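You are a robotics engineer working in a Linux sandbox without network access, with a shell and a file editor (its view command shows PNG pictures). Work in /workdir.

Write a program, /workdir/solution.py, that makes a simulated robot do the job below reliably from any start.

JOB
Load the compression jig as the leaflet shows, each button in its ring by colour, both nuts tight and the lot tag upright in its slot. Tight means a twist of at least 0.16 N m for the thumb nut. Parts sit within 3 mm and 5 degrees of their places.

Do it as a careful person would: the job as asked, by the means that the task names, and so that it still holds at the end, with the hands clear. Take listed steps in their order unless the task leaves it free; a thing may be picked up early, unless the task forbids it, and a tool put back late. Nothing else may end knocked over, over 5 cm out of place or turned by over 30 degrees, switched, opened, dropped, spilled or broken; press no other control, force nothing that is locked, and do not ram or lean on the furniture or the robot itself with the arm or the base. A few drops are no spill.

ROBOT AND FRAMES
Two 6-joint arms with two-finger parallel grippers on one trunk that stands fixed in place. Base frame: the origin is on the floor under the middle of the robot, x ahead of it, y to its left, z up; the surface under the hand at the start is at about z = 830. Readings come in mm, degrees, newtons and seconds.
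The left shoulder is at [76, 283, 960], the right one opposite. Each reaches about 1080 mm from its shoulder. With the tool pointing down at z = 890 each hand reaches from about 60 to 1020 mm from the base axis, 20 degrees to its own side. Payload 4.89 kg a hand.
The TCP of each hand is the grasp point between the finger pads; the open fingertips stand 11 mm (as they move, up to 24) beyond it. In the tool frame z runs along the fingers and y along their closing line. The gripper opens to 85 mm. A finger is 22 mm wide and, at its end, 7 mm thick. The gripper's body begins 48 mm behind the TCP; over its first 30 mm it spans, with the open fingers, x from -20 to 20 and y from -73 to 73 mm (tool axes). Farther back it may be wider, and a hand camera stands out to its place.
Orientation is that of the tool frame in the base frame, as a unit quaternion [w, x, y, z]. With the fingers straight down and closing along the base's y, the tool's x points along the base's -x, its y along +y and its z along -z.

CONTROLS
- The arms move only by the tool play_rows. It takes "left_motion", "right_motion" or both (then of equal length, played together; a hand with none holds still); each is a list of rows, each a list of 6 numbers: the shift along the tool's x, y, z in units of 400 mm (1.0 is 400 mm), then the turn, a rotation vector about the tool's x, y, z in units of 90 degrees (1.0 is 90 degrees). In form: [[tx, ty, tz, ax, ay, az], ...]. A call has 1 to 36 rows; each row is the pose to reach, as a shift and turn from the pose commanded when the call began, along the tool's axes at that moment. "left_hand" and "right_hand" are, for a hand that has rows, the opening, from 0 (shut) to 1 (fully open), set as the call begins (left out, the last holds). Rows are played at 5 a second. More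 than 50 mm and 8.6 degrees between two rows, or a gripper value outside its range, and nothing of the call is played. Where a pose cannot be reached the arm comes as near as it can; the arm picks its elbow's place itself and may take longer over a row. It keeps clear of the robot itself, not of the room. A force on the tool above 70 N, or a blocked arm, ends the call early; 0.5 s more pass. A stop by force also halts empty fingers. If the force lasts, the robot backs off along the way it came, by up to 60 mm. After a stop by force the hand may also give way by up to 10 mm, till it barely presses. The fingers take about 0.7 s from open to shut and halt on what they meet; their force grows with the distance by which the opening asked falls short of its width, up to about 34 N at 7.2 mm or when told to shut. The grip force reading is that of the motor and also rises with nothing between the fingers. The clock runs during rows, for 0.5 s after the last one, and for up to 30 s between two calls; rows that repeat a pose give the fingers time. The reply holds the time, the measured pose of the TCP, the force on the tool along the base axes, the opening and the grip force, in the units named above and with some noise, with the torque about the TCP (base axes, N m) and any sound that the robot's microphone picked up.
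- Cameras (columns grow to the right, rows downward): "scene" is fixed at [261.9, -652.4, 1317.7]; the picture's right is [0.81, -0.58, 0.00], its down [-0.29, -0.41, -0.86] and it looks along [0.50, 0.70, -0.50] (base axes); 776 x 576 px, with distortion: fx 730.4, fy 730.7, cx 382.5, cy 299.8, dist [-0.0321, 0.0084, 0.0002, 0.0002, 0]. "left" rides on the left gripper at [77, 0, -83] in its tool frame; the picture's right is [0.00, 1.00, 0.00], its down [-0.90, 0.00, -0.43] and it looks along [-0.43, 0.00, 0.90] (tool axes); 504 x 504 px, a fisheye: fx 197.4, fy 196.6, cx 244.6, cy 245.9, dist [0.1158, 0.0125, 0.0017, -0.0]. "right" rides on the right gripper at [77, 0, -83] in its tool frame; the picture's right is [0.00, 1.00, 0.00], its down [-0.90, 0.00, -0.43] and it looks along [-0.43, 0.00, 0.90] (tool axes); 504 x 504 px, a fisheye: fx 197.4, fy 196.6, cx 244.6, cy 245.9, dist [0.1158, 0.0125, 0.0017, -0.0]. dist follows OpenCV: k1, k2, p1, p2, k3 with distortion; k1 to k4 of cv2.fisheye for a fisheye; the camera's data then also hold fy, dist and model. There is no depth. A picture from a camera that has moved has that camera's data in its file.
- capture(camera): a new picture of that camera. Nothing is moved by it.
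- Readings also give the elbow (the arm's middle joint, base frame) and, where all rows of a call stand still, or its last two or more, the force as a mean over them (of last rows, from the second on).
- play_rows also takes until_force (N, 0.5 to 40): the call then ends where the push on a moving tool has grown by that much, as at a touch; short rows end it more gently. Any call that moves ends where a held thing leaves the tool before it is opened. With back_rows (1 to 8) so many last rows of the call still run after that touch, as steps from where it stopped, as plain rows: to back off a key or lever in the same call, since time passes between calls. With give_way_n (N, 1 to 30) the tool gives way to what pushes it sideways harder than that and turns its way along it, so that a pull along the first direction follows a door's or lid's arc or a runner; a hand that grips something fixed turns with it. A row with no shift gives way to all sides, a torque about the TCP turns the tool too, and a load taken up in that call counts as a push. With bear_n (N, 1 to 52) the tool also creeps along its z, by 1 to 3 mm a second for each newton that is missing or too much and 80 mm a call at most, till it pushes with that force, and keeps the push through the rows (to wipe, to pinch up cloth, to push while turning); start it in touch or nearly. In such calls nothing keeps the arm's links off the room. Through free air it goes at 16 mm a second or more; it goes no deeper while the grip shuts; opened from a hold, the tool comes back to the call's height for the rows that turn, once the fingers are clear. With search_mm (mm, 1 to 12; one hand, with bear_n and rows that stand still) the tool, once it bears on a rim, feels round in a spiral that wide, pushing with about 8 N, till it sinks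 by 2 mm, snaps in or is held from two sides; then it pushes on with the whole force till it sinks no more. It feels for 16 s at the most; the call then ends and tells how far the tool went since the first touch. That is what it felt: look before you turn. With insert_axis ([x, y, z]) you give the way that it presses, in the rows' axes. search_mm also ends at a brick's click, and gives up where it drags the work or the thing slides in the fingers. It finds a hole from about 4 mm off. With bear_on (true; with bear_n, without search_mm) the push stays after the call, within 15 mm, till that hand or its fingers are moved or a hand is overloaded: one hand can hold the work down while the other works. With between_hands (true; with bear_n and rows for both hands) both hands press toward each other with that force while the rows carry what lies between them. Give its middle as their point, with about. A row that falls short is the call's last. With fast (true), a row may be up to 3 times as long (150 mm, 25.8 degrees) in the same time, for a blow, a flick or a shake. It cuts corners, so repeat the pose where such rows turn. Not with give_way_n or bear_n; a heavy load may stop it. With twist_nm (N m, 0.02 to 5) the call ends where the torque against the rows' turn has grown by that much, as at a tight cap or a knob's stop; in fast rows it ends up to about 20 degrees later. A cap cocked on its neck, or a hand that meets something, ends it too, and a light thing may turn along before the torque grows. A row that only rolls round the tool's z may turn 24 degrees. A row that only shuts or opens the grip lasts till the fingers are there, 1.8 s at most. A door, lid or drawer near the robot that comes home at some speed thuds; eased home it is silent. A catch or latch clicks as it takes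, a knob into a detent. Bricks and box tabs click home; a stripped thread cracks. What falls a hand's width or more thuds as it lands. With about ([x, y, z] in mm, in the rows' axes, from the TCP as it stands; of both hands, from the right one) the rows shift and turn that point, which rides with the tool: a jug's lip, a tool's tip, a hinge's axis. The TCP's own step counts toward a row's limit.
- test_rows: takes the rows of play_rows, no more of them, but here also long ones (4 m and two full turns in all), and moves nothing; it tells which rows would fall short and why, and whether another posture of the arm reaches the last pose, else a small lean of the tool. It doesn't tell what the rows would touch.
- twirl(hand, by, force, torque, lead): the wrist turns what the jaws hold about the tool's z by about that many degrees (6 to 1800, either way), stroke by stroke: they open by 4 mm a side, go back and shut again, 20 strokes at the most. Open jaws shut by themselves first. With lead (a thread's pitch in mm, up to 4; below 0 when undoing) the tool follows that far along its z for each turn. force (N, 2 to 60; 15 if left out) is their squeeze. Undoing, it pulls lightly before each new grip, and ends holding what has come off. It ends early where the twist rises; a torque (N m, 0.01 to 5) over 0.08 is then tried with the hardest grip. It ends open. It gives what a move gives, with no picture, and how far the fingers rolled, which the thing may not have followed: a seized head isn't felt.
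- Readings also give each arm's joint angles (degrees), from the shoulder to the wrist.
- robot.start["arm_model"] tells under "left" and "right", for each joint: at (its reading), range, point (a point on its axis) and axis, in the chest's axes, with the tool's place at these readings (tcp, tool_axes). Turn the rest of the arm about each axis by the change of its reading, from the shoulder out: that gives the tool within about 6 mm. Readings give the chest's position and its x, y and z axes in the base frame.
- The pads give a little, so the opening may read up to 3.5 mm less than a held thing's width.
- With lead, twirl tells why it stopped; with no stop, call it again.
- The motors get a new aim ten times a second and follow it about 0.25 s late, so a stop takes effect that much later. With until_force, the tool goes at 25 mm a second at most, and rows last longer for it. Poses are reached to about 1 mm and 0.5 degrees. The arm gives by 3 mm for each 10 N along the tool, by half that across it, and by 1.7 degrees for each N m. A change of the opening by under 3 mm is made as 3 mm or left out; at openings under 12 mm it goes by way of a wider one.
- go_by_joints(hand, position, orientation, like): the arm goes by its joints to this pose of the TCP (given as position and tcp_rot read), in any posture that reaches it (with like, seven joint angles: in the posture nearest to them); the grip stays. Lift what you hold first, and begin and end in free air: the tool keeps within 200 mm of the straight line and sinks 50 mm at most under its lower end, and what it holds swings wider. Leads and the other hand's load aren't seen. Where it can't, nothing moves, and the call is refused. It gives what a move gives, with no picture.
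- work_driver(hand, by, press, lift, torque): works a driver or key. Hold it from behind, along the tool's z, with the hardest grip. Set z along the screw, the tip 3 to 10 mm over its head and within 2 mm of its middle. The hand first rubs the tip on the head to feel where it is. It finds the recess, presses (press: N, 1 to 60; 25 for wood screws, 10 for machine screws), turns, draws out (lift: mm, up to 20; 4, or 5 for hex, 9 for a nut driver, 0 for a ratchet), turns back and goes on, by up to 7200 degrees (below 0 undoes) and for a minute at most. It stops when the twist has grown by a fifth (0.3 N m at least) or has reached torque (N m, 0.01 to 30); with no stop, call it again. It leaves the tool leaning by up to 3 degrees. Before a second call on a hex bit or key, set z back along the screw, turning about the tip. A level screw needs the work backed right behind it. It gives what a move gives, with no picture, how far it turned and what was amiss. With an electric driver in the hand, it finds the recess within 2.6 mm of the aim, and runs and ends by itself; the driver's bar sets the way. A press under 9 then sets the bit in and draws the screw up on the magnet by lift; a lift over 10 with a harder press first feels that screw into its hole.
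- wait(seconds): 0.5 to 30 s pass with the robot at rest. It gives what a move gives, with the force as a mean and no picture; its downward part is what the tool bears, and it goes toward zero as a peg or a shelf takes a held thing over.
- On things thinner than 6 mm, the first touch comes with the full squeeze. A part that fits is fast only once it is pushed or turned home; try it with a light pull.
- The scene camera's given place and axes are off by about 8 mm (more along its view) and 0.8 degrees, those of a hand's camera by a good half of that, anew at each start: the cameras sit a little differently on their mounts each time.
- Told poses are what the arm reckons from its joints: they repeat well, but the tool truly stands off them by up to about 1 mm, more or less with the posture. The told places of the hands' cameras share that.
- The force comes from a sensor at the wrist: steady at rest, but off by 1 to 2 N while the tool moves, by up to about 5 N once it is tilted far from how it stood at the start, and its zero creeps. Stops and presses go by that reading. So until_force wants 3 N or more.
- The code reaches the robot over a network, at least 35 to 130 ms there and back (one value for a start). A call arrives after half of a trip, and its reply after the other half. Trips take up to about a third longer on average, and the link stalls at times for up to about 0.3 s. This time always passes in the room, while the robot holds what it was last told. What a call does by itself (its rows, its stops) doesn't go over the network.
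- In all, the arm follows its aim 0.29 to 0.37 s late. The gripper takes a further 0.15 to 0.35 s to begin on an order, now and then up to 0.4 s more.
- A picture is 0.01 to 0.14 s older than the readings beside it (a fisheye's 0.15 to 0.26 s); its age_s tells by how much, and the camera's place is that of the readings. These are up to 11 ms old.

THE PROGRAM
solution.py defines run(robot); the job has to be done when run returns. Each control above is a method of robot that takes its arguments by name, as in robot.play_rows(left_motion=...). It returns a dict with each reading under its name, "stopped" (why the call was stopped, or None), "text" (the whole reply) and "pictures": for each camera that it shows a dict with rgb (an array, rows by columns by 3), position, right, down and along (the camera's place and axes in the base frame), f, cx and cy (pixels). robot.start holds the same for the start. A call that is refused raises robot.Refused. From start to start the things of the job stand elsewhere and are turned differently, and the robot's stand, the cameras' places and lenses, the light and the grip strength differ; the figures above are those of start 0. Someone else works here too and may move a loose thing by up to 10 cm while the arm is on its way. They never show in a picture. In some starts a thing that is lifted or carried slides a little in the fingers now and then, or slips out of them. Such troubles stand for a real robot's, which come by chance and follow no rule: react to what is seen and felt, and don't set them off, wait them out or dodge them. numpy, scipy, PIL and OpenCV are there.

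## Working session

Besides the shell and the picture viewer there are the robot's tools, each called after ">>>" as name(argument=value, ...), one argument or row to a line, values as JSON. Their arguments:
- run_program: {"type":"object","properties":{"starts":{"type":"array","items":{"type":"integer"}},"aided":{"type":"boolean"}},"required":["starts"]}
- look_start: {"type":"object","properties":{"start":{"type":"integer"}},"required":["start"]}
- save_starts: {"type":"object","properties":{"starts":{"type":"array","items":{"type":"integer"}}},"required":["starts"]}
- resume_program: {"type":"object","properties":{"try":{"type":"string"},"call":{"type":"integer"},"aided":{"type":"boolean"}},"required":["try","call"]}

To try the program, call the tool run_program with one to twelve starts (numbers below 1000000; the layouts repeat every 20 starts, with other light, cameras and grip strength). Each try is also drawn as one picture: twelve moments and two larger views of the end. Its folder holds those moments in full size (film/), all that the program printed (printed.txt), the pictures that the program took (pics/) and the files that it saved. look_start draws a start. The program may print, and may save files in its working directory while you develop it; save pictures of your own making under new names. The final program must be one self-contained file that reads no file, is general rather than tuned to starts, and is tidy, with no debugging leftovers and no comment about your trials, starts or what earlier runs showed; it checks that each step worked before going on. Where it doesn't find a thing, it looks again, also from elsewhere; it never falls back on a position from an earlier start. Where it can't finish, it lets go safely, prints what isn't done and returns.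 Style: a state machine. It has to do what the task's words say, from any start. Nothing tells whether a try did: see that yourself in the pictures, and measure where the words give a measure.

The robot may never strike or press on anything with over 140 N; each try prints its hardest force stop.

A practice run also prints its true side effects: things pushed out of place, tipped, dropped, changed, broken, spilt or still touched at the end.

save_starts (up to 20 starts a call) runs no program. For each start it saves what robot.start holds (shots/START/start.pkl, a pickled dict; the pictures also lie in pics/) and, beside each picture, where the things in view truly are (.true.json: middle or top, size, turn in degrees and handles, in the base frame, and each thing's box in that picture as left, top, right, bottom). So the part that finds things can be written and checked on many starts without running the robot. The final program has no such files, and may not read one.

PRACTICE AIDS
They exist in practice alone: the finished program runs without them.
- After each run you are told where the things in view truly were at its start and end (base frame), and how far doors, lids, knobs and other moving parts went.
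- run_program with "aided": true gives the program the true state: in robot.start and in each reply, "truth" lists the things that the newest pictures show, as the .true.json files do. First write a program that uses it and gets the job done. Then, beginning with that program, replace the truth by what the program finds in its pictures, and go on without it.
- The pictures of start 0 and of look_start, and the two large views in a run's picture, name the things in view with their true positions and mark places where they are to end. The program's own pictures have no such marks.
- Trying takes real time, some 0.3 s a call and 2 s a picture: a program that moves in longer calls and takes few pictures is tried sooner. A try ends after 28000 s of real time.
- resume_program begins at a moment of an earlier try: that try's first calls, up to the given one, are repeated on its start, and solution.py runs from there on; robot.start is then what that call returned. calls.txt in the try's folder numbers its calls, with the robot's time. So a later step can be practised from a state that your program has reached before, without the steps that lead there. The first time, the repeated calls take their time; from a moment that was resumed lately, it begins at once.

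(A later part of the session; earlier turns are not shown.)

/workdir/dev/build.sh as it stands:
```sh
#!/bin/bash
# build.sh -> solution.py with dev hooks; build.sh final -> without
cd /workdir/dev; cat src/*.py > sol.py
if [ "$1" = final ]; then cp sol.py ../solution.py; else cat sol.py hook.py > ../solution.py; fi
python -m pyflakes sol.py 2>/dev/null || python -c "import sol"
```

```bash
cd /workdir; cat dev/src/a_geometry.py dev/src/b_models.py dev/src/d_find.py
```

```text
"""Load the compression jig as its leaflet shows.

The program is a state machine (see Job). It surveys the bench with the hand
cameras, calibrates them on the engraved rings, and then takes each step of the
leaflet through FIND, PICK, CARRY, FIT and CHECK. Lengths are in mm and angles
in degrees, in the robot's base frame unless said otherwise.
"""
import contextlib
import functools
import itertools
from collections import Counter
from dataclasses import dataclass, field
from enum import Enum, auto

import cv2
import numpy as np
from scipy.spatial.transform import Rotation

# Heights of the surfaces.
BENCH = 830.0
TRAY = BENCH + 8.0
BASE_TOP = BENCH + 18.0
SLOT_TOP = BENCH + 30.0
POST_TOP = BENCH + 71.0

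# The jig, in its own frame: x along the rings, the slot at the (-x, -y) corner.
RING_PITCH = 36.0
RING_RADIUS = 15.85
POST_X = 66.0
SLOT_XY = (-62.0, -46.0)
THREAD_PITCH = 1.25
NUT_TRAVEL = 8.5  # from where a nut rests on its post down to the platen
NUT_TORQUE = 0.28  # N m; tight is 0.16 or more

# Colours as red, green and blue at any brightness; the buttons' as they look in a slight glare.
BENCH_COLOUR = (1.07, 1.0, 1.015)
BUTTON_COLOURS = {"pink": (1.36, 1.0, 1.06), "white": (1.02, 1.0, 0.97), "blue": (0.75, 1.0, 1.23),
                  "red": (2.35, 1.0, 0.89), "yellow": (1.17, 1.0, 0.52), "green": (0.66, 1.0, 0.76)}

FINGER_WIDTH = 22.0
YAW_LIMIT = 115.0
STEEP = 75.0  # a round part that tilts more than this stands on its edge

UP = np.array([0.0, 0.0, 1.0])


# ---------------------------------------------------------------- geometry

def unit(v):
    return v / (np.linalg.norm(v, axis=-1, keepdims=True) + 1e-12)


def turn(vector):
    """Rotation matrix of a rotation vector in degrees."""
    return Rotation.from_rotvec(np.asarray(vector, float), degrees=True).as_matrix()


def wrap(angle, period=360.0):
    return (angle + period / 2) % period - period / 2


def heading(angle):
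    return np.array([np.cos(np.radians(angle)), np.sin(np.radians(angle)), 0.0])


def gap(a, b):
    """Distance of two points as seen from above."""
    return float(np.hypot(a[0] - b[0], a[1] - b[1]))


class Pose:
    """A rigid frame: rotation R and origin p."""

    def __init__(self, p=(0, 0, 0), R=np.eye(3)):
        self.p = np.array(p, float)
        self.R = np.array(R, float)

    @staticmethod
    def level(x, y, z, yaw=0.0):
        return Pose((x, y, z), turn(UP * yaw))

    @staticmethod
    def downward(x, y, z, yaw=0.0):
        """The tool pointing down; at yaw 0 its camera is on the robot's side."""
        return Pose((x, y, z), turn(UP * yaw) @ np.diag([-1.0, 1.0, -1.0]))

    def __matmul__(self, other):
        return Pose(self.R @ other.p + self.p, self.R @ other.R)

    def inverse(self):
        return Pose(-self.R.T @ self.p, self.R.T)

    def apply(self, points):
        return np.asarray(points, float) @ self.R.T + self.p

    def local(self, points):
        return (np.asarray(points, float) - self.p) @ self.R

    def shifted(self, by):
        return Pose(self.p + by, self.R)

    def at_height(self, z):
        return Pose((self.p[0], self.p[1], z), self.R)

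    def nudged(self, twist):
        """Shifted by twist[:3] and turned about its own origin by twist[3:]."""
        return Pose(self.p + twist[:3], turn(twist[3:]) @ self.R)

    def twist_to(self, other):
        rotation = Rotation.from_matrix(other.R @ self.R.T)
        return np.r_[other.p - self.p, rotation.as_rotvec(degrees=True)]

    @property
    def yaw(self):
        return float(np.degrees(np.arctan2(-self.R[0, 1], self.R[1, 1])))

    @property
    def tilt(self):
        """The angle of the z axis from the vertical, up or down."""
        return float(np.degrees(np.arccos(min(1.0, abs(self.R[2, 2])))))


HALF_TURN = Pose.level(0, 0, 0, 180)


# ------------------------------------------------------------- part models

class Outline:
    """Points on a part's edges, in a frame at the middle of its top.

    facing holds two directions for each point: it shows to a camera on either
    side, or to any if both are zero. Line points lie on a thin dark line, all
    others on a step of colour.
    """

    def __init__(self, points, tangents, line=False, weight=1.0, facing=0.0):
        self.points = np.asarray(points, float)
        self.tangents = np.broadcast_to(tangents, self.points.shape)
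        self.facing = np.broadcast_to(facing, (len(self.points), 2, 3))
        self.line = np.broadcast_to(line, len(self.points))
        self.weight = np.broadcast_to(weight, len(self.points))

    def __add__(self, other):
        names = ("points", "tangents", "line", "weight", "facing")
        return Outline(*(np.concatenate([getattr(self, n), getattr(other, n)]) for n in names))


def circle(radius, count, x=0.0, z=0.0, side=False, end=0, **style):
    """A circle that shows from its side, from its upper (1) or lower (-1) end, or always."""
    angles = (np.arange(count) + 0.5) * 2 * np.pi / count
    outward = np.c_[np.cos(angles), np.sin(angles), np.zeros(count)]
    facing = np.stack(np.broadcast_arrays(outward * side, UP * end), 1)
    return Outline(radius * outward + (x, 0, z), np.cross(UP, outward), facing=facing, **style)


def polyline(corners, spacing, **style):
    points, tangents = [], []
    corners = np.asarray(corners, float)
    for a, b in zip(corners[:-1], corners[1:]):
        count = max(1, round(np.linalg.norm(b - a) / spacing))
        points.append(a + (np.arange(count)[:, None] + 0.5) / count * (b - a))
        tangents.append(np.tile(unit(b - a), (count, 1)))
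    return Outline(np.concatenate(points), np.concatenate(tangents), **style)


def rectangle(half_x, half_y, spacing, middle=(0, 0, 0), **style):
    signs = np.array([(-1, -1, 0), (1, -1, 0), (1, 1, 0), (-1, 1, 0), (-1, -1, 0)])
    return polyline(signs * (half_x, half_y, 0) + middle, spacing, **style)


@dataclass(frozen=True)
class Kind:
    """A kind of part. The fingers close on its width, down to a depth under its top.

    The rim is how far down from the top it has that width. A round part has a
    second outline for when it stands on its edge, with its y level.
    """
    name: str
    length: float
    width: float
    height: float
    rim: float
    depth: float = 0.0
    bore: float = 0.0
    outline: Outline = field(default=None, compare=False)
    on_edge: Outline = field(default=None, compare=False)

    @property
    def round(self):
        return self.length == self.width

    def outline_in(self, pose):
        return self.on_edge if self.round and pose.tilt > STEEP else self.outline


def wheel(radius, top, bottom):
    """The two rims of a cylinder that lies on its side, and its flanks as seen from above."""
    flanks = [polyline([(0, y, top), (0, y, bottom)], 1.5) for y in (-radius, radius)]
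    return (circle(radius, 40, z=top, side=True, end=1) + circle(radius, 40, z=bottom, side=True, end=-1)
            + flanks[0] + flanks[1])


def round_kind(name, diameter, height, rim, depth, bevel, bore=0.0, hub=0.0):
    outline = (circle(diameter / 2 - bevel, 40, side=True, end=1)
               + circle(diameter / 2 - 0.3, 40, z=0.3 - rim, side=True, end=-1, weight=0.4))
    if bore:
        outline += circle(bore / 2, 24, end=1) + circle(bore / 2, 24, z=-height, end=-1)
    if hub:
        outline += circle(hub / 2, 24, z=-height, end=-1, weight=0.4)
    return Kind(name, diameter, diameter, height, rim, depth, bore, outline,
                wheel(diameter / 2 - 0.2, -0.2, 0.2 - rim))


def tag_edges(side):
    """The tag's contour as seen from one side of it."""
    top = polyline([(-17, -1.2 * side, 0), (17, -1.2 * side, 0)], 1.5, facing=(0, 5 * side, 0.5))
    ends = [polyline([(x, 0, -2), (x, 0, -26)], 2, facing=(0, side, 0)) for x in (-18.4, 18.4)]
    return top + ends[0] + ends[1]


RING = circle(RING_RADIUS, 40, line=True)
RINGS = circle(RING_RADIUS, 40, x=-RING_PITCH, line=True) + RING + circle(RING_RADIUS, 40, x=RING_PITCH, line=True)
BASE_EDGE = rectangle(89.2, 54.3, 5, weight=0.25)
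SLOT_EDGE = rectangle(18.8, 3.2, 3, (*SLOT_XY, SLOT_TOP - BASE_TOP), weight=0.25)
PLATEN_EDGE = (rectangle(79.5, 24.6, 5, weight=0.25)
               + circle(5.0, 16, x=-POST_X, weight=0.5) + circle(5.0, 16, x=POST_X, weight=0.5))

JIG = Kind("jig", 180, 110, 18, rim=18, outline=RINGS + BASE_EDGE)
LOADED_JIG = Kind("jig", 180, 110, 18, rim=18, outline=BASE_EDGE + SLOT_EDGE)
PLATEN = Kind("platen", 160, 50, 8, rim=8, depth=15, outline=RINGS + PLATEN_EDGE)
SPACER = round_kind("spacer", 20, 9.4, rim=9.4, depth=8, bevel=0.3, bore=9.3)
BUTTON = round_kind("button", 29, 12.5, rim=12.5, depth=11, bevel=0.25)
NUT = round_kind("thumb nut", 30, 16, rim=10.5, depth=11.5, bevel=0.8, bore=8.1, hub=14)
TAG = Kind("lot tag", 36, 2, 42, rim=15, depth=15, outline=tag_edges(1) + tag_edges(-1))
FALLEN_TAG = Kind("lot tag", 42, 36, 2, rim=2, depth=2, outline=rectangle(21, 18, 2))  # x toward its top
TAG_FACE = [(x, 0, z) for x in range(-15, 16, 3) for z in (-1, -3, -6)]  # plain colour, above the lettering


def cocked(angle, slid=0.0):
    """The tag's turn in its own plane, about the bottom corner that this leaves lowest."""
    corner = Pose((np.copysign(TAG.length / 2, angle), 0, -TAG.height - slid))
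    return corner @ Pose(R=turn((0, angle, 0))) @ corner.inverse()


@dataclass(eq=False)
class Step:
    """A step of the leaflet: a part, and its seat's place and floor on the jig."""
    kind: Kind
    x: float
    y: float
    floor: float
    colour: str = None

    @property
    def seat(self):
        return Pose.level(self.x, self.y, self.floor + self.kind.height - BASE_TOP)

    def __str__(self):
        name = f"{self.colour} {self.kind.name}" if self.colour else self.kind.name
        return f"{name} at {self.x:+.0f} mm, {self.floor - BASE_TOP:.0f} mm over the base"


def leaflet():
    """The steps in their order; the colours run from the slot's end."""
    steps, floor = [], BASE_TOP
    for colours in (("pink", "white", "blue"), ("red", "yellow", "green")):
        steps += [Step(SPACER, x, 0, floor) for x in (-POST_X, POST_X)]
        steps += [Step(BUTTON, RING_PITCH * (i - 1), 0, floor, colour) for i, colour in enumerate(colours)]
        steps.append(Step(PLATEN, 0, 0, floor + BUTTON.height))
        floor += BUTTON.height + PLATEN.height
    steps += [Step(NUT, x, 0, floor) for x in (-POST_X, POST_X)]
    return steps + [Step(TAG, *SLOT_XY, BASE_TOP)]


# ---------------------------------------------------------- finding things

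@dataclass(eq=False)
class Sighting:
    """A part as it was seen, and how well its outline fitted. Only a button has a colour."""
    kind: Kind
    pose: Pose
    score: float
    colour: str = None

    @property
    def middle(self):
        """The middle of what the fingers close on."""
        return self.pose.apply((0, 0, -self.kind.rim / 2))

    @property
    def level(self):
        return self.pose.tilt < 10

    @property
    def on_edge(self):
        return self.pose.tilt > STEEP

    @property
    def upturned(self):
        return self.level and self.pose.R[2, 2] < 0

    def overlaps(self, point, margin=0.0):
        x, y, _ = self.pose.local((*point[:2], self.pose.p[2]))
        return abs(x) < self.kind.length / 2 + margin and abs(y) < self.kind.width / 2 + margin


def distinct(sightings, apart):
    """The best of the sightings at each place."""
    ranked = sorted(sightings, key=lambda sighting: -sighting.score)
    return [a for i, a in enumerate(ranked) if all(gap(a.middle, b.middle) > apart for b in ranked[:i])]


def ring_rows(view):
    """Level poses at the middle of each row of three engraved rings, the clearest first."""
    kernel = annulus(RING_RADIUS, 0.9)[0] - annulus(RING_RADIUS - 4, 1.5)[0]
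    rows = []
    for z in BASE_TOP + np.array([3, -8, 14, 25]):
        grid = level_grid(view.camera.p, 260, 300, z)
        grey = view.plan(grid).mean(2)
        dip = cv2.GaussianBlur(grey, (0, 0), 2.5) - cv2.GaussianBlur(grey, (0, 0), 0.8)
        dip = np.tanh(dip / 3) * view.shows(grid)
        response = cv2.filter2D(dip.astype(np.float32), -1, kernel)
        places = tuple(peaks(response, 0.22, 8)[:40].T)
        rings, clarity = grid[places], response[places]
        for m, middle in enumerate(rings):
            around = np.flatnonzero(abs(np.linalg.norm(rings - middle, axis=1) - RING_PITCH) < 3)
            for a, b in itertools.combinations(around, 2):
                if gap((rings[a] + rings[b]) / 2, middle) < 1.6:
                    along = rings[b] - rings[a]
                    pose = Pose.level(*rings[[a, b, m]].mean(0), np.degrees(np.arctan2(along[1], along[0])))
                    rows.append(Sighting(PLATEN, pose, clarity[[a, b, m]].min()))
    return [row.pose for row in distinct(rows, 25)]


def face_slot(views, pose):
    """The jig's pose, turned half round if that brings the slot onto the dark block."""
    block = level_grid(SLOT_XY, 18, 4, 6, 2).reshape(-1, 3)
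    options = (pose, pose @ HALF_TURN)
    shade = [np.median(np.vstack([view.colours(points)[view.shows(points)] for view in views]))
             for points in (option.apply(block) for option in options)]
    return options[int(np.argmin(shade))] if min(shade) < 0.8 * max(shade) else None


def ringed_parts(view):
    """The jig and the platens that a view shows."""
    found = []
    for row in ring_rows(view):
        pose = align([view], RINGS, row, (LOOSE, LOOSE, 10, 0.01, 0.01, LOOSE), (2, 1.5))
        options = []
        for kind, edge in ((JIG, BASE_EDGE), (PLATEN, PLATEN_EDGE)):
            fitted = align([view], kind.outline, pose, (LOOSE, LOOSE, 10, 0.5, 0.5, LOOSE), (2, 1.5))
            options.append((min(support([view], edge, fitted), support([view], RINGS, fitted)), kind, fitted))
        certainty, kind, pose = max(options, key=lambda option: option[0])
        if certainty > 0.5 and abs(pose.p[2] - BASE_TOP) < 30:
            found.append(Sighting(kind, pose, certainty))
    return found


def best_guesses(views, kind, poses, shifts):
    """Each of the poses, shifted to where it fits best; the best of them first."""
    guesses = []
    for pose in poses:
        scores = sum(view.match(kind.outline_in(pose), pose, shifts) for view in views)
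        guesses.append((scores.max(), pose.shifted(shifts[scores.argmax()])))
    return [guess for _, guess in sorted(guesses, key=lambda guess: -guess[0])]


def calibrate(views, kind, pose):
    """Fit a hand camera's mount to its views of a ringed part; gives the part's pose."""
    eye = views[0].eye
    eye.mount = eye.told_mount
    poses = [pose.shifted(by) for by in itertools.product((-16, 0, 16), (-16, 0, 16), range(-12, 13, 6))]
    shifts = level_grid((0, 0), 8, 8, 0).reshape(-1, 3)
    matched = []
    for view in views:
        guess = best_guesses([view], kind, poses, shifts)[0]
        seen = align([view], kind.outline, guess, (LOOSE, LOOSE, 10, 0.01, 0.01, LOOSE), (5, 3, 2, 1.5))
        if support([view], kind.outline, seen) > 0.5:
            matched.append((view, seen))
    if len(matched) < 3:
        return None

    # Each view alone puts the part elsewhere; a shift of the camera explains that.
    matrix = np.vstack([np.hstack([np.eye(3)[:, :2], -view.tool.R]) for view, _ in matched])
    target = np.concatenate([seen.p - UP * pose.p[2] for _, seen in matched])
    x, y, *shift = np.linalg.lstsq(matrix, target, rcond=None)[0]
    eye.mount = eye.mount.shifted(shift)
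    pose = Pose.level(x, y, pose.p[2], np.median([seen.yaw - pose.yaw for _, seen in matched]) + pose.yaw)
    pose = align(views, kind.outline, pose, LEVEL_PLAY, (3, 2, 2, 1.5, 1.5), eye=eye)
    eye.calibrated = support(views, kind.outline, pose, within=0.5) > 0.6
    return pose if eye.calibrated else None
```

```bash
cd /workdir; cat dev/src/e_round.py; cat dev/exp22.py; cat dev/mk.sh; cat dev/hook.py | head -80
```

```text
def resting_height(kind, lean):
    """How high a leaning round part's middle lies over what its low edge rests on."""
    return kind.width / 2 * np.sin(np.radians(lean)) + kind.rim / 2 * np.cos(np.radians(lean))


def resting_poses(kind, near, floors, tumbled=False):
    """Ways for a part to rest over a point: flat on a floor or leaning from the lowest.

    One that has tumbled may also stand on its edge, and a nut may lie upside down.
    """
    def about(z, R):
        return Pose(np.array([*near[:2], z]) + R[:, 2] * kind.rim / 2, R)

    if not kind.round:
        floors = [max(min(floors), TRAY)] if kind is TAG else floors
        poses = [Pose.level(*near[:2], floor + kind.height, yaw) for floor in floors for yaw in range(-90, 90, 6)]
        if kind is FALLEN_TAG and tumbled:
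            edges = ((heading(0), kind.width), (heading(90), kind.length))
            poses += [about(floor + size / 2 * np.sin(np.radians(lean)), turn(UP * yaw) @ turn(edge * lean))
                      for floor in floors for edge, size in edges for lean in (25, 50, 90) for yaw in range(0, 360, 10)]
        return poses
    poses = [Pose.level(*near[:2], floor + kind.height) for floor in floors]
    poses += [about(min(floors) + resting_height(kind, lean), turn(heading(direction) * lean))
              for lean in (20, 32, 44) for direction in range(0, 360, 30)]
    if kind is NUT:
        poses += [about(floor + kind.rim / 2, turn((0, 180, 0))) for floor in floors]
    elif tumbled:
        poses += [about(floor + kind.width / 2, turn(UP * yaw) @ turn((0, 90, 0)))
                  for floor in floors for yaw in range(0, 180, 15)]
    return poses


def fit_score(view, kind, pose):
    """How well the part's outline fits, from about 0 to 1."""
    outline = kind.outline_in(pose)
    directions = view.match(outline, pose, np.zeros((1, 3)))[0]
    return float(directions * (0.5 + 0.5 * support([view], outline, pose, within=0.5)))


def refine(views, kind, guess):
    """A guessed pose fitted to the views, keeping its way of resting.

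    A leaning spacer is judged by the two best views of its face, which is a mirror when seen aslant.
    """
    def face_on(view):
        return unit(view.camera.p - guess.p) @ guess.R[:, 2]

    leaning = 1 < guess.tilt < STEEP
    if leaning and kind is SPACER:
        views = sorted(views, key=face_on)[-2:]
    swing = 8 if leaning or kind is FALLEN_TAG else 0.01
    play = (LOOSE, LOOSE, 0.2 + swing / 8, swing, swing, 0.01 if leaning and kind.round else 10)
    pose = align(views, kind.outline_in(guess), guess, play, (2, 1.5, 1.5))
    scores = [fit_score(view, kind, pose) for view in views]
    score = (np.mean(scores) + min(scores)) / 2
    if leaning:
        score *= min(1, max(map(face_on, views)) / 0.6) ** 2 * (13 < pose.tilt < 60)
    return Sighting(kind, pose, score)


def locate(views, kind, poses, within):
    """The part in the pose that fits best, from among these poses shifted a little."""
    guesses = best_guesses(views, kind, poses, level_grid((0, 0), within, within, 0).reshape(-1, 3))
    fits = [refine(views, kind, guess) for low, high in ((0, 1), (1, STEEP), (STEEP, 91))
            for guess in [guess for guess in guesses if low <= guess.tilt < high][:3]]
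    return max(fits, key=lambda fit: fit.score + 0.02 * (fit.pose.tilt < 1) + 0.07 * fit.on_edge)


def locate_seated(views, kind, seat):
    """A part in or near its seat; a nut may stand high, a platen may lean and the tag may be cocked."""
    shifts = level_grid((0, 0), 8, 8, 0).reshape(-1, 3)
    shifts = np.vstack([shifts + z * UP for z in ((0, 3, 6, 9) if kind is NUT else (0,))])
    poses = [seat @ cocked(angle) for angle in range(-30, 31, 5)] if kind is TAG else [seat]
    guess = best_guesses(views, kind, poses, shifts)[0]
    swing = 0.01 if kind.round else 3
    play = (2, 2, 0.3 if kind in (SPACER, BUTTON) else 2, swing, swing, swing)
    pose = align(views, kind.outline, guess, play, (2, 1.5, 1.5))
    if kind is TAG:  # its edges show only the turn in its own plane well
        along, _, up = pose.R[:, 2] @ seat.R
        pose = Pose(pose.p, seat.R @ turn((0, np.degrees(np.arctan2(along, up)), 0)))
    return Sighting(kind, pose, np.mean([fit_score(view, kind, pose) for view in views]))


def is_bare(views, ring):
    """Whether an engraved ring shows all round, so that no button is on it."""
    return support(views, RING, align(views, RING, ring, (1, 1, 0.3, 0.01, 0.01, 0.01), (2, 1.5))) > 0.86


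def is_there(views, part, seat):
    """Whether what was fitted at a seat is the part, and not the seat's own ring or edges."""
    if part.kind is BUTTON and is_bare(views, seat.shifted(-BUTTON.height * UP)):
        return False
    if part.kind is TAG and tag_share(views, part.pose, TAG_FACE) < 0.3:
        return False
    return part.score > (0.19 if part.kind is SPACER else 0.25)


def tag_yaws(jig):
    """The tool's yaws for two views along the slot and one across it."""
    return wrap(jig.yaw, 180) - 25, wrap(jig.yaw, 180) + 25, wrap(jig.yaw + 90, 180)


def sits_right(views, part, seat):
    """Whether a part is down in its seat; the slot sets the tag's place along it, but lets it lean."""
    if part.kind is PLATEN and support(views, PLATEN.outline, part.pose) < 0.6:
        return False
    along, across, high = seat.local(part.pose.p)
    return np.hypot(0 if part.kind is TAG else along, across) < 2.2 and high < 3.5 and part.pose.tilt < 4


def hue_and_saturation(colours):
    hsv = cv2.cvtColor(np.array(colours, np.float32, ndmin=3), cv2.COLOR_RGB2HSV)
    return hsv[..., 0].squeeze(), hsv[..., 1].squeeze()


def face_colours(views, part):
    """The colour of a round part's top face in each view."""
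    points = part.pose.apply(circle((part.kind.width + part.kind.bore) / 4, 24).points)
    return [np.median(view.colours(points), axis=0) for view in views]


def most_saturated(colours):
    return max(colours, key=lambda colour: hue_and_saturation(colour)[1])


def button_colour(views, button):
    """The name of the colour that is nearest to a button's; glare pales its top, but not its side."""
    colours = [min(face_colours(views, button), key=np.max)]
    side = circle(BUTTON.width / 2, 72, z=-BUTTON.height / 2, side=True)
    points, outward = button.pose.apply(side.points), side.facing[:, 0] @ button.pose.R.T
    lit = np.vstack([view.colours(points)[(outward * unit(view.camera.p - points)).sum(1) > 0.2]
                     for view in views])
    if len(lit):
        colours.append(np.median(lit, axis=0))
    colour = most_saturated(colours) + 1
    return min(BUTTON_COLOURS, key=lambda name: np.linalg.norm(np.log(colour / colour[1] / BUTTON_COLOURS[name])))


def hollow(views, part):
    """Whether a view shows a dark hole well inside the part's top face."""
    inside = part.pose.apply(level_grid((0, 0), 9, 9, 0).reshape(-1, 3))
    inside = inside[np.linalg.norm(inside - part.pose.p, axis=1) < part.kind.width / 2 - 6]
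    face = part.pose.apply(circle(part.kind.width / 2 - 2.5, 24).points)
    return min(view.colours(inside).sum(1).min() / np.median(view.colours(face).sum(1))
               for view in views) < 0.55


def identify_round(views, near, bench, kinds=(SPACER, BUTTON), within=9):
    """The round part near a point, if there is one; a button with a hole is a nut.

    Of a part on its edge only the size shows: it has to stand clear of other things, or be new since the survey.
    """
    found = max((locate(views, kind, bench.rests(kind, near), within) for kind in kinds),
                key=lambda sighting: sighting.score)
    around = clutter(views, found.middle + circle(found.kind.width / 2 + 9, 36).points[None])
    if found.on_edge:
        spot = level_grid(found.middle, 5, 5, found.middle[2])
        new = np.mean(clutter(views, spot) - clutter(bench.views, spot)) > 0.25
        return found if found.score > 0.2 and (around.mean() < 0.33 or new) else None
    if found.kind is SPACER and not found.level and around.max() < 0.35:  # there is nothing to lean on
        found = locate(views, SPACER, [pose for pose in bench.rests(SPACER, near) if pose.tilt < 1], within)
    if found.kind is BUTTON and hollow(views, found):
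        found = locate(views, NUT, bench.rests(NUT, near), within)
    if found.kind is BUTTON:
        found.colour = button_colour(views, found)
        mere_ring = any(gap(ring.p, found.middle) < 7 and is_bare(views, ring) for ring in bench.rings())
        return found if found.score > 0.35 and not mere_ring else None
    hue, saturation = hue_and_saturation(most_saturated(face_colours(views, found)))
    metal = saturation > 0.3 and 25 < hue < 70 if found.kind is NUT else saturation < 0.3
    least = 0.3 if found.kind is NUT or found.level else 0.19
    return found if metal and found.score > least and hollow(views, found) else None


def tag_coloured(colours, hue_limit=26):
    hue, saturation = hue_and_saturation(colours)
    return (hue > 9) & (hue < hue_limit) & (saturation > 0.38)


def tag_share(views, pose, points, hue_limit=26):
    """How much of the tag's colour shows at these points of its frame."""
    return float(np.mean([tag_coloured(view.colours(pose.apply(points)), hue_limit) for view in views]))


def identify_tag(views, near, bench):
    """The tag near a point, upright or fallen: its outline fits, and its colour ends there."""
    tag, plain = locate(views, TAG, bench.rests(TAG, near), 15), TAG_FACE
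    if bench.tumbled and tag.score < 0.55:
        fallen = locate(views, FALLEN_TAG, bench.rests(FALLEN_TAG, near), 15)
        fallen.pose = max(fallen.pose, fallen.pose @ HALF_TURN, key=lambda pose: lettering(views, pose))
        if fallen.score > tag.score + 0.05:
            tag, plain = fallen, level_grid((-12, 0), 6, 15, 0, 3).reshape(-1, 3)
    around = tag_share(views, Pose(tag.pose.p), circle(45, 36).points, hue_limit=50)
    return tag if tag.score > 0.3 and tag_share(views, tag.pose, plain) > 0.5 and around < 0.33 else None


def lettering(views, pose):
    """How much the white lettering pales the top half of a fallen tag in this pose."""
    points = pose.apply(level_grid((10, 0), 7, 14, 0).reshape(-1, 3))
    return np.mean([1 - hue_and_saturation(view.colours(points))[1] for view in views])


def likely_places(view, grid):
    """Where a view suggests a part on a level grid, as (strength, kind, point)."""
    edges = edge_field(view.plan(grid), 3.0) * view.shows(grid)[..., None].astype(np.float32)
    places = []
    for kind in (SPACER, BUTTON):
        ring, angle = annulus(kind.width / 2, 1.2)
        response = (cv2.filter2D(edges[..., 0], -1, ring * np.cos(2 * angle))
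                    + cv2.filter2D(edges[..., 1], -1, ring * np.sin(2 * angle)))
        places += [(response[r, c], kind, grid[r, c]) for r, c in peaks(response, 0.32, 10)]

    for rise, size, least in ((25, 3.5, 0.08), (-8, 6, 0.3)):  # the tag standing, and lying
        coarse = grid[::2, ::2] + rise * UP
        tinted = (tag_coloured(view.colours(coarse)) & view.shows(coarse)).astype(np.float32)
        response = cv2.GaussianBlur(tinted, (0, 0), size) - cv2.GaussianBlur(tinted, (0, 0), 3 * size)
        places += [(response[r, c], TAG, coarse[r, c]) for r, c in peaks(response, least, 10)]
    return places


def loose_parts(views, bench):
    """The round parts and the tag that two or more of these views agree on."""
    places = []
    for view in views:
        low = likely_places(view, level_grid(view.camera.p, 270, 270, TRAY + 5))
        high = likely_places(view, level_grid(bench.jig.p, 110, 110, bench.deck + 10))
        places += [(*place, view) for place in low if bench.spans(place[2])]
        places += [(*place, view) for place in high if bench.on_jig(place[2])]
    found, tried = [], []
    for _, kind, point, view in sorted(places, key=lambda place: -place[0]):
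        if any(k is kind and gap(point, p) < 9 for k, p in tried):
            continue
        if not any(k is kind and v is not view and gap(point, p) < 14 for _, k, p, v in places):
            continue
        tried.append((kind, point))
        showing = [v for v in views if v.shows(level_grid(point, 14, 14, point[2], 14)).all()]
        showing.sort(key=lambda v: gap(v.camera.p, point))
        showing = showing[:2] + [v for v in showing[2:3] if gap(v.camera.p, point) < 220]
        if len(showing) >= 2:
            found.append(identify_round(showing, point, bench, (kind,)) if kind.round
                         else identify_tag(showing, point, bench))
    return distinct(filter(None, found), 14)


def clutter(views, points):
    """How rough the bench looks at the points; 1 where no view shows it."""
    total = count = 0
    for view in views:
        seen = view.shows(points) & (np.linalg.norm((points - view.camera.p)[..., :2], axis=-1) < 280)
        total = total + seen * sample(view.roughness, view.project(points))
        count = count + seen
    return np.where(count > 0, total / np.maximum(count, 1), 1.0)



# dev: drop parts, while moving, at random places on their way
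import os as _os
_rng=np.random.default_rng(int(_os.getcwd().split("start")[-1]))
_DROPS={int(k):float(_rng.choice([0,_rng.uniform(.05,.6)],p=[.15,.85])) for k in _rng.choice(15,7,replace=False)}
_dropped=set()
_carry=Job.carry
def _carry2(self):
    k=self.steps.index(self.step)
    if k in _DROPS and k not in _dropped:
        _dropped.add(k); h=self.hand; top=self.seating(h,self.held).at_height(self.carrying_height()); a=_DROPS[k]
        _p('== DROP [%s] %.2f'%(self.step,a))
        w=self.part.kind.width+5
        if a:
            s=h.pose; tw=s.twist_to(top)
            h.move(s.nudged(tw*a),settle=0)
            d=min(.25,90/np.linalg.norm(tw[:3]))
            h.move(s.nudged(tw*(a+d)),w,settle=0)
        else:
            h.move(h.pose.shifted(-30*UP),settle=0); h.grip(w)
        h.grip(0)
        raise Setback('dropped on purpose')
    return _carry(self)
Job.carry=_carry2
#!/bin/bash
# mk.sh RUN TODO LOST [exp] : resume solution
cd /workdir/dev; ./build.sh; (cat sol.py hook.py res.py; echo "RUN='$1'; TODO=$2; LOST=$3"; cat ${4:-exp8.py}) > ../solution.py


# ===== dev hooks =====
import pickle as _pk, time as _tm, traceback as _tb
np.set_printoptions(precision=1,suppress=True,linewidth=200)
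_CAP=1100; _LOG=[]; _F=open('trace.txt','w'); _S={'state':'','job':None,'truth':None}
def _p(*a): print(*a,file=_F,flush=True)
class _Robot:
    def __init__(s,r): s.r=r; s.start=r.start; s.Refused=r.Refused; s.n=0
    def __getattr__(s,name):
        def call(**k):
            if s.n>=_CAP or _tm.process_time()>1500: raise SystemExit('dev cap reached')
            out=getattr(s.r,name)(**k); s.n+=1
            if name=='capture': _S['pic']=out['pictures'][k['camera']]; _S['truth']=out.get('truth')
            else:
                h=k.get('hand') or ('left' if 'left_motion' in k else 'right'); st=out['stopped'] or ''
                _p('   %d %s %s'%(s.n,name[:5],h[0]),np.array(out[h+'_position']),'w',out[h+'_grip_width'],'F',np.array(out[h+'_contact_force']),{a:b for a,b in k.items() if a in('bear_n','search_mm','until_force')} or '',out.get('fingers rolled',''),'TOUCH' if 'as was asked' in st else st[:200])
            return out
        return call
_look=Hand.look
def _look2(self):
    v=_look(self); j=_S['job']; v.n=len(_LOG)
    _LOG.append(dict(hand=self.name,pic={k:x for k,x in _S['pic'].items() if k!='rgb'},p=self.pose.p,opening=self.opening,state=_S['state'],step=j.steps.index(j.step) if j.step else -1,truth=_S['truth'],call=j.robot.n,
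        held=None if j.held is None else (j.held.p.copy(),j.held.R.copy()),kind=j.part and j.part.kind.name))
    return v
Hand.look=_look2
def _f(s): return 'None' if s is None else '%s %s %s tilt %.0f yaw %.1f s %.2f'%(s.kind.name,s.colour or '',s.middle,s.pose.tilt,s.pose.yaw,s.score)
def _wrap(name):
    f=getattr(Job,name)
    def g(self):
        _S['state']=name; _p('== %s [%s] view %d cpu %.0f'%(name.upper(),self.step,len(_LOG),_tm.process_time()))
        try: return f(self)
        except Setback as e: _p('!! SETBACK',e); raise
        finally:
            if name in('survey','search'):
                if self.bench.jig: _p('  jig',self.bench.jig.p,'%.2f'%self.bench.jig.yaw)
                for s in self.bench.stock: _p('  stock',_f(s))
            if name=='find' and self.step.kind is PLATEN: _p('  part',_f(self.part))
            if name in('pick','carry') and self.held is not None: _p('  held',self.held.p,'tilt %.1f'%self.held.tilt)
    setattr(Job,name,g)
for _s in State:
    if _s is not State.DONE: _wrap(_s.name.lower())
def _trace(name):
    f=globals()[name]
    def g(*a,**k):
        r=f(*a,**k)
        if _S['state'] not in('survey','search'): _p('    %s ->'%name,_f(r))
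        return r
    globals()[name]=g
for _n in('identify_round','identify_tag','locate_held','locate_seated'): _trace(_n)
_jip=Job.track_jig
def _jip2(self,views):
    j=self.bench.jig; sp=support(views,LOADED_JIG.outline,j,within=1.5); r=_jip(self,views)
    _p('    jig %s %.2f'%(r,sp),self.bench.jig.p[:2],'%.2f'%self.bench.jig.yaw,'truth',[(t['centre'],t['tilt']) for t in _S['truth'] or [] if gap(t['centre'],views[0].tool.p)<25 and t['centre'][2]>POST_TOP]); return r
Job.track_jig=_jip2
def run(robot):
    j=Job(_Robot(robot)); _S['job']=j
    try: j.run()
    finally:
        _p('END cpu %.0f'%_tm.process_time())
        _pk.dump(dict(log=_LOG,eyes={h.name:[(m.p,m.R) for m in(h.eye.told_mount,h.eye.mount)] for h in j.hands},jig=j.bench.jig and (j.bench.jig.p,j.bench.jig.R)),open('log.pkl','wb'))
```

```bash
cd /workdir; ls runs | tail -20
```

```text
066_start118
066_start119
066_start132
066_start134
067_start132
068_start200
068_start201
068_start202
068_start203
068_start204
068_start205
069_start200
070_start200
071_start205
072_start206
072_start207
072_start208
072_start209
072_start210
072_start211
```

```bash
cd /workdir; dev/build.sh final; awk 'length>118' solution.py; wc solution.py; ls runs/072_start206 runs/072_start206/film | head -40; cat runs/072_start206/printed.txt | tail -30; cat runs/072_start210/printed.txt | tail -20;  cat runs/072_start207/printed.txt | tail -20
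```

```text
                      for floor in floors for edge, size in edges for lean in (25, 50, 90) for yaw in range(0, 360, 10)]
 1821 10501 84900 solution.py
runs/072_start206:
calls.txt
film
film.png
log.pkl
pics
printed.txt
solution.py
trace.txt

runs/072_start206/film:
00_0s.png
01_51s.png
02_89s.png
03_182s.png
04_309s.png
05_434s.png
06_666s.png
07_912s.png
08_1150s.png
09_1422s.png
10_1689s.png
11_1984s.png
spacer at -66 mm, 0 mm over the base: dropped on purpose
pink button at -36 mm, 0 mm over the base: dropped on purpose
pink button at -36 mm, 0 mm over the base: it does not sit right
blue button at +36 mm, 0 mm over the base: dropped on purpose
blue button at +36 mm, 0 mm over the base: it does not sit right
spacer at +66 mm, 20 mm over the base: dropped on purpose
spacer at +66 mm, 20 mm over the base: it does not sit right
red button at -36 mm, 20 mm over the base: dropped on purpose
red button at -36 mm, 20 mm over the base: it does not sit right
platen at +0 mm, 33 mm over the base: dropped on purpose
platen at +0 mm, 33 mm over the base: it does not sit right
platen at +0 mm, 33 mm over the base: something is in the way of the fingers
platen at +0 mm, 33 mm over the base: something is in the way of the fingers
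platen at +0 mm, 33 mm over the base: something is in the way of the fingers
platen at +0 mm, 33 mm over the base: something is in the way of the fingers
platen at +0 mm, 33 mm over the base: something is in the way of the fingers
platen at +0 mm, 33 mm over the base: something is in the way of the fingers
platen at +0 mm, 33 mm over the base: something is in the way of the fingers
platen at +0 mm, 33 mm over the base: something is in the way of the fingers
platen at +0 mm, 33 mm over the base: something is in the way of the fingers
platen at +0 mm, 33 mm over the base: something is in the way of the fingers
platen at +0 mm, 33 mm over the base: giving up at SEARCH
Not done: platen at +0 mm, 33 mm over the base
Not done: thumb nut at -66 mm, 41 mm over the base
Not done: thumb nut at +66 mm, 41 mm over the base
Not done: lot tag at -62 mm, 0 mm over the base
pink button at -36 mm, 0 mm over the base: dropped on purpose
platen at +0 mm, 12 mm over the base: dropped on purpose
spacer at -66 mm, 20 mm over the base: dropped on purpose
spacer at -66 mm, 20 mm over the base: it does not sit right
spacer at +66 mm, 20 mm over the base: dropped on purpose
spacer at +66 mm, 20 mm over the base: it does not sit right
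spacer at +66 mm, 20 mm over the base: something is in the way of the fingers
spacer at +66 mm, 20 mm over the base: something is in the way of the fingers
red button at -36 mm, 20 mm over the base: stopped in row 3 (left hand): the held thing left the tool; the commanded pose is now the measured one
red button at -36 mm, 20 mm over the base: stopped in row 3 (left hand): the held thing left the tool; the commanded pose is now the measured one
red button at -36 mm, 20 mm over the base: dropped on purpose
red button at -36 mm, 20 mm over the base: it does not sit right
thumb nut at -66 mm, 41 mm over the base: dropped on purpose
lot tag at -62 mm, 0 mm over the base: dropped on purpose
lot tag at -62 mm, 0 mm over the base: it does not sit right
lot tag at -62 mm, 0 mm over the base: giving up at SEARCH
Not done: lot tag at -62 mm, 0 mm over the base
spacer at -66 mm, 0 mm over the base: dropped on purpose
pink button at -36 mm, 0 mm over the base: dropped on purpose
platen at +0 mm, 12 mm over the base: dropped on purpose
platen at +0 mm, 12 mm over the base: it does not sit right
green button at +36 mm, 20 mm over the base: dropped on purpose
green button at +36 mm, 20 mm over the base: it does not sit right
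thumb nut at -66 mm, 41 mm over the base: dropped on purpose
thumb nut at -66 mm, 41 mm over the base: it does not sit right
thumb nut at +66 mm, 41 mm over the base: dropped on purpose
lot tag at -62 mm, 0 mm over the base: dropped on purpose
lot tag at -62 mm, 0 mm over the base: giving up at SEARCH
Not done: lot tag at -62 mm, 0 mm over the base
```

```bash
cd /workdir; cat dev/res.py dev/exp8.py; grep -n "DROP\|DRAG\|SETBACK" runs/072_start206/trace.txt | tail -40; grep -n "DROP\|DRAG\|SETBACK" runs/072_start210/trace.txt | tail -30; grep -n "DROP\|DRAG\|SETBACK" runs/072_start207/trace.txt | tail -10
```

```text
# ===== resume helper (dev) =====
import pickle as _pk2
def resumed(robot,run):
    D=_pk2.load(open('/workdir/runs/%s/log.pkl'%run,'rb')); n=int(run.split('start')[-1])
    S=_pk2.load(open('/workdir/shots/%d/start.pkl'%(n%20),'rb'))
    now=dict(robot.start); robot.start=S
    j=Job(robot); robot.start=now
    r=robot.wait(seconds=0.5)
    for h in j.hands:
        h.reading=r; h.eye.told_mount,h.eye.mount=[Pose(*m) for m in D['eyes'][h.name]]; h.eye.calibrated=True
    j.bench.jig=Pose(*D['jig'])
    return j
def truth(robot,hand,name):
    c=robot.capture(camera=hand.name)
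    return [(t['centre'],t['tilt'],t['yaw']) for t in c['truth'] if name in t['name']]
def dump(j):
    _pk2.dump(dict(log=_LOG,eyes={h.name:[(m.p,m.R) for m in(h.eye.told_mount,h.eye.mount)] for h in j.hands},jig=(j.bench.jig.p,j.bench.jig.R)),open('log.pkl','wb'))
def rl_survey(j,run):
    import glob,os
    d='/workdir/runs/'+run; D=_pk2.load(open(d+'/log.pkl','rb')); log=D['log']
    files=sorted([f for f in glob.glob(d+'/pics/*.png') if not os.path.basename(f).startswith('000_')],key=lambda f:int(os.path.basename(f).split('_')[0])); files=files[len(files)-len(log):]
    eyes={h.name:h.eye for h in j.hands}
    for e,f in zip(log,files):
        if e['state']=='survey' and e['p'][2]>1030: j.bench.views.append(View(eyes[e['hand']],dict(e['pic'],rgb=cv2.imread(f)[...,::-1]),e['p'],e['opening']))
    T=__import__('json').load(open('/workdir/shots/%d/pics/000_scene.true.json'%(int(run.split('start')[-1])%20)))['things']
    xs=[t['centre'][0] for t in T]; j.bench.front,j.bench.back=min(xs),max(xs)
def run(robot):
    R=_Robot(robot); j=resumed(R,RUN); _S['job']=j
    r=rl_survey(j,RUN)
    j.bench.done=[s for i,s in enumerate(j.steps) if i not in TODO]
    j.lost_at=LOST and np.array(LOST)
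    j.visits[None,State.SURVEY]=0
    j.survey=lambda: State.NEXT
    try: j.run()
    finally: _p('END cpu %.0f'%_tm.process_time()); dump(j)
71:== DROP [spacer at -66 mm, 0 mm over the base] 0.10
159:== DROP [pink button at -36 mm, 0 mm over the base] 0.36
292:== DROP [blue button at +36 mm, 0 mm over the base] 0.57
419:== DROP [spacer at +66 mm, 20 mm over the base] 0.14
481:== DROP [red button at -36 mm, 20 mm over the base] 0.52
684:== DROP [platen at +0 mm, 33 mm over the base] 0.53
727:!! SETBACK something is in the way of the fingers
739:!! SETBACK something is in the way of the fingers
748:== DRAG [platen at +0 mm, 33 mm over the base] view 189 cpu 218
803:!! SETBACK something is in the way of the fingers
815:!! SETBACK something is in the way of the fingers
824:== DRAG [platen at +0 mm, 33 mm over the base] view 215 cpu 256
862:!! SETBACK something is in the way of the fingers
874:!! SETBACK something is in the way of the fingers
883:== DRAG [platen at +0 mm, 33 mm over the base] view 234 cpu 273
921:!! SETBACK something is in the way of the fingers
933:!! SETBACK something is in the way of the fingers
942:== DRAG [platen at +0 mm, 33 mm over the base] view 253 cpu 289
979:!! SETBACK something is in the way of the fingers
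991:!! SETBACK something is in the way of the fingers
1000:== DRAG [platen at +0 mm, 33 mm over the base] view 272 cpu 305
129:== DROP [pink button at -36 mm, 0 mm over the base] 0.26
268:== DROP [platen at +0 mm, 12 mm over the base] 0.08
333:== DROP [spacer at -66 mm, 20 mm over the base] 0.30
411:== DROP [spacer at +66 mm, 20 mm over the base] 0.57
450:!! SETBACK something is in the way of the fingers
460:!! SETBACK something is in the way of the fingers
495:!! SETBACK stopped in row 3 (left hand): the held thing left the tool; the commanded pose is now the measured one
544:!! SETBACK stopped in row 3 (left hand): the held thing left the tool; the commanded pose is now the measured one
577:== DROP [red button at -36 mm, 20 mm over the base] 0.39
743:== DROP [thumb nut at -66 mm, 41 mm over the base] 0.10
846:== DROP [lot tag at -62 mm, 0 mm over the base] 0.53
877:== DRAG [lot tag at -62 mm, 0 mm over the base] view 196 cpu 208
905:== DRAG [lot tag at -62 mm, 0 mm over the base] view 209 cpu 228
933:== DRAG [lot tag at -62 mm, 0 mm over the base] view 222 cpu 250
962:== DRAG [lot tag at -62 mm, 0 mm over the base] view 235 cpu 268
991:== DRAG [lot tag at -62 mm, 0 mm over the base] view 248 cpu 288
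1020:== DRAG [lot tag at -62 mm, 0 mm over the base] view 261 cpu 310
70:== DROP [spacer at -66 mm, 0 mm over the base] 0.21
156:== DROP [pink button at -36 mm, 0 mm over the base] 0.00
278:== DROP [platen at +0 mm, 12 mm over the base] 0.37
465:== DROP [green button at +36 mm, 20 mm over the base] 0.60
629:== DROP [thumb nut at -66 mm, 41 mm over the base] 0.34
712:== DROP [thumb nut at +66 mm, 41 mm over the base] 0.00
795:== DROP [lot tag at -62 mm, 0 mm over the base] 0.00
```

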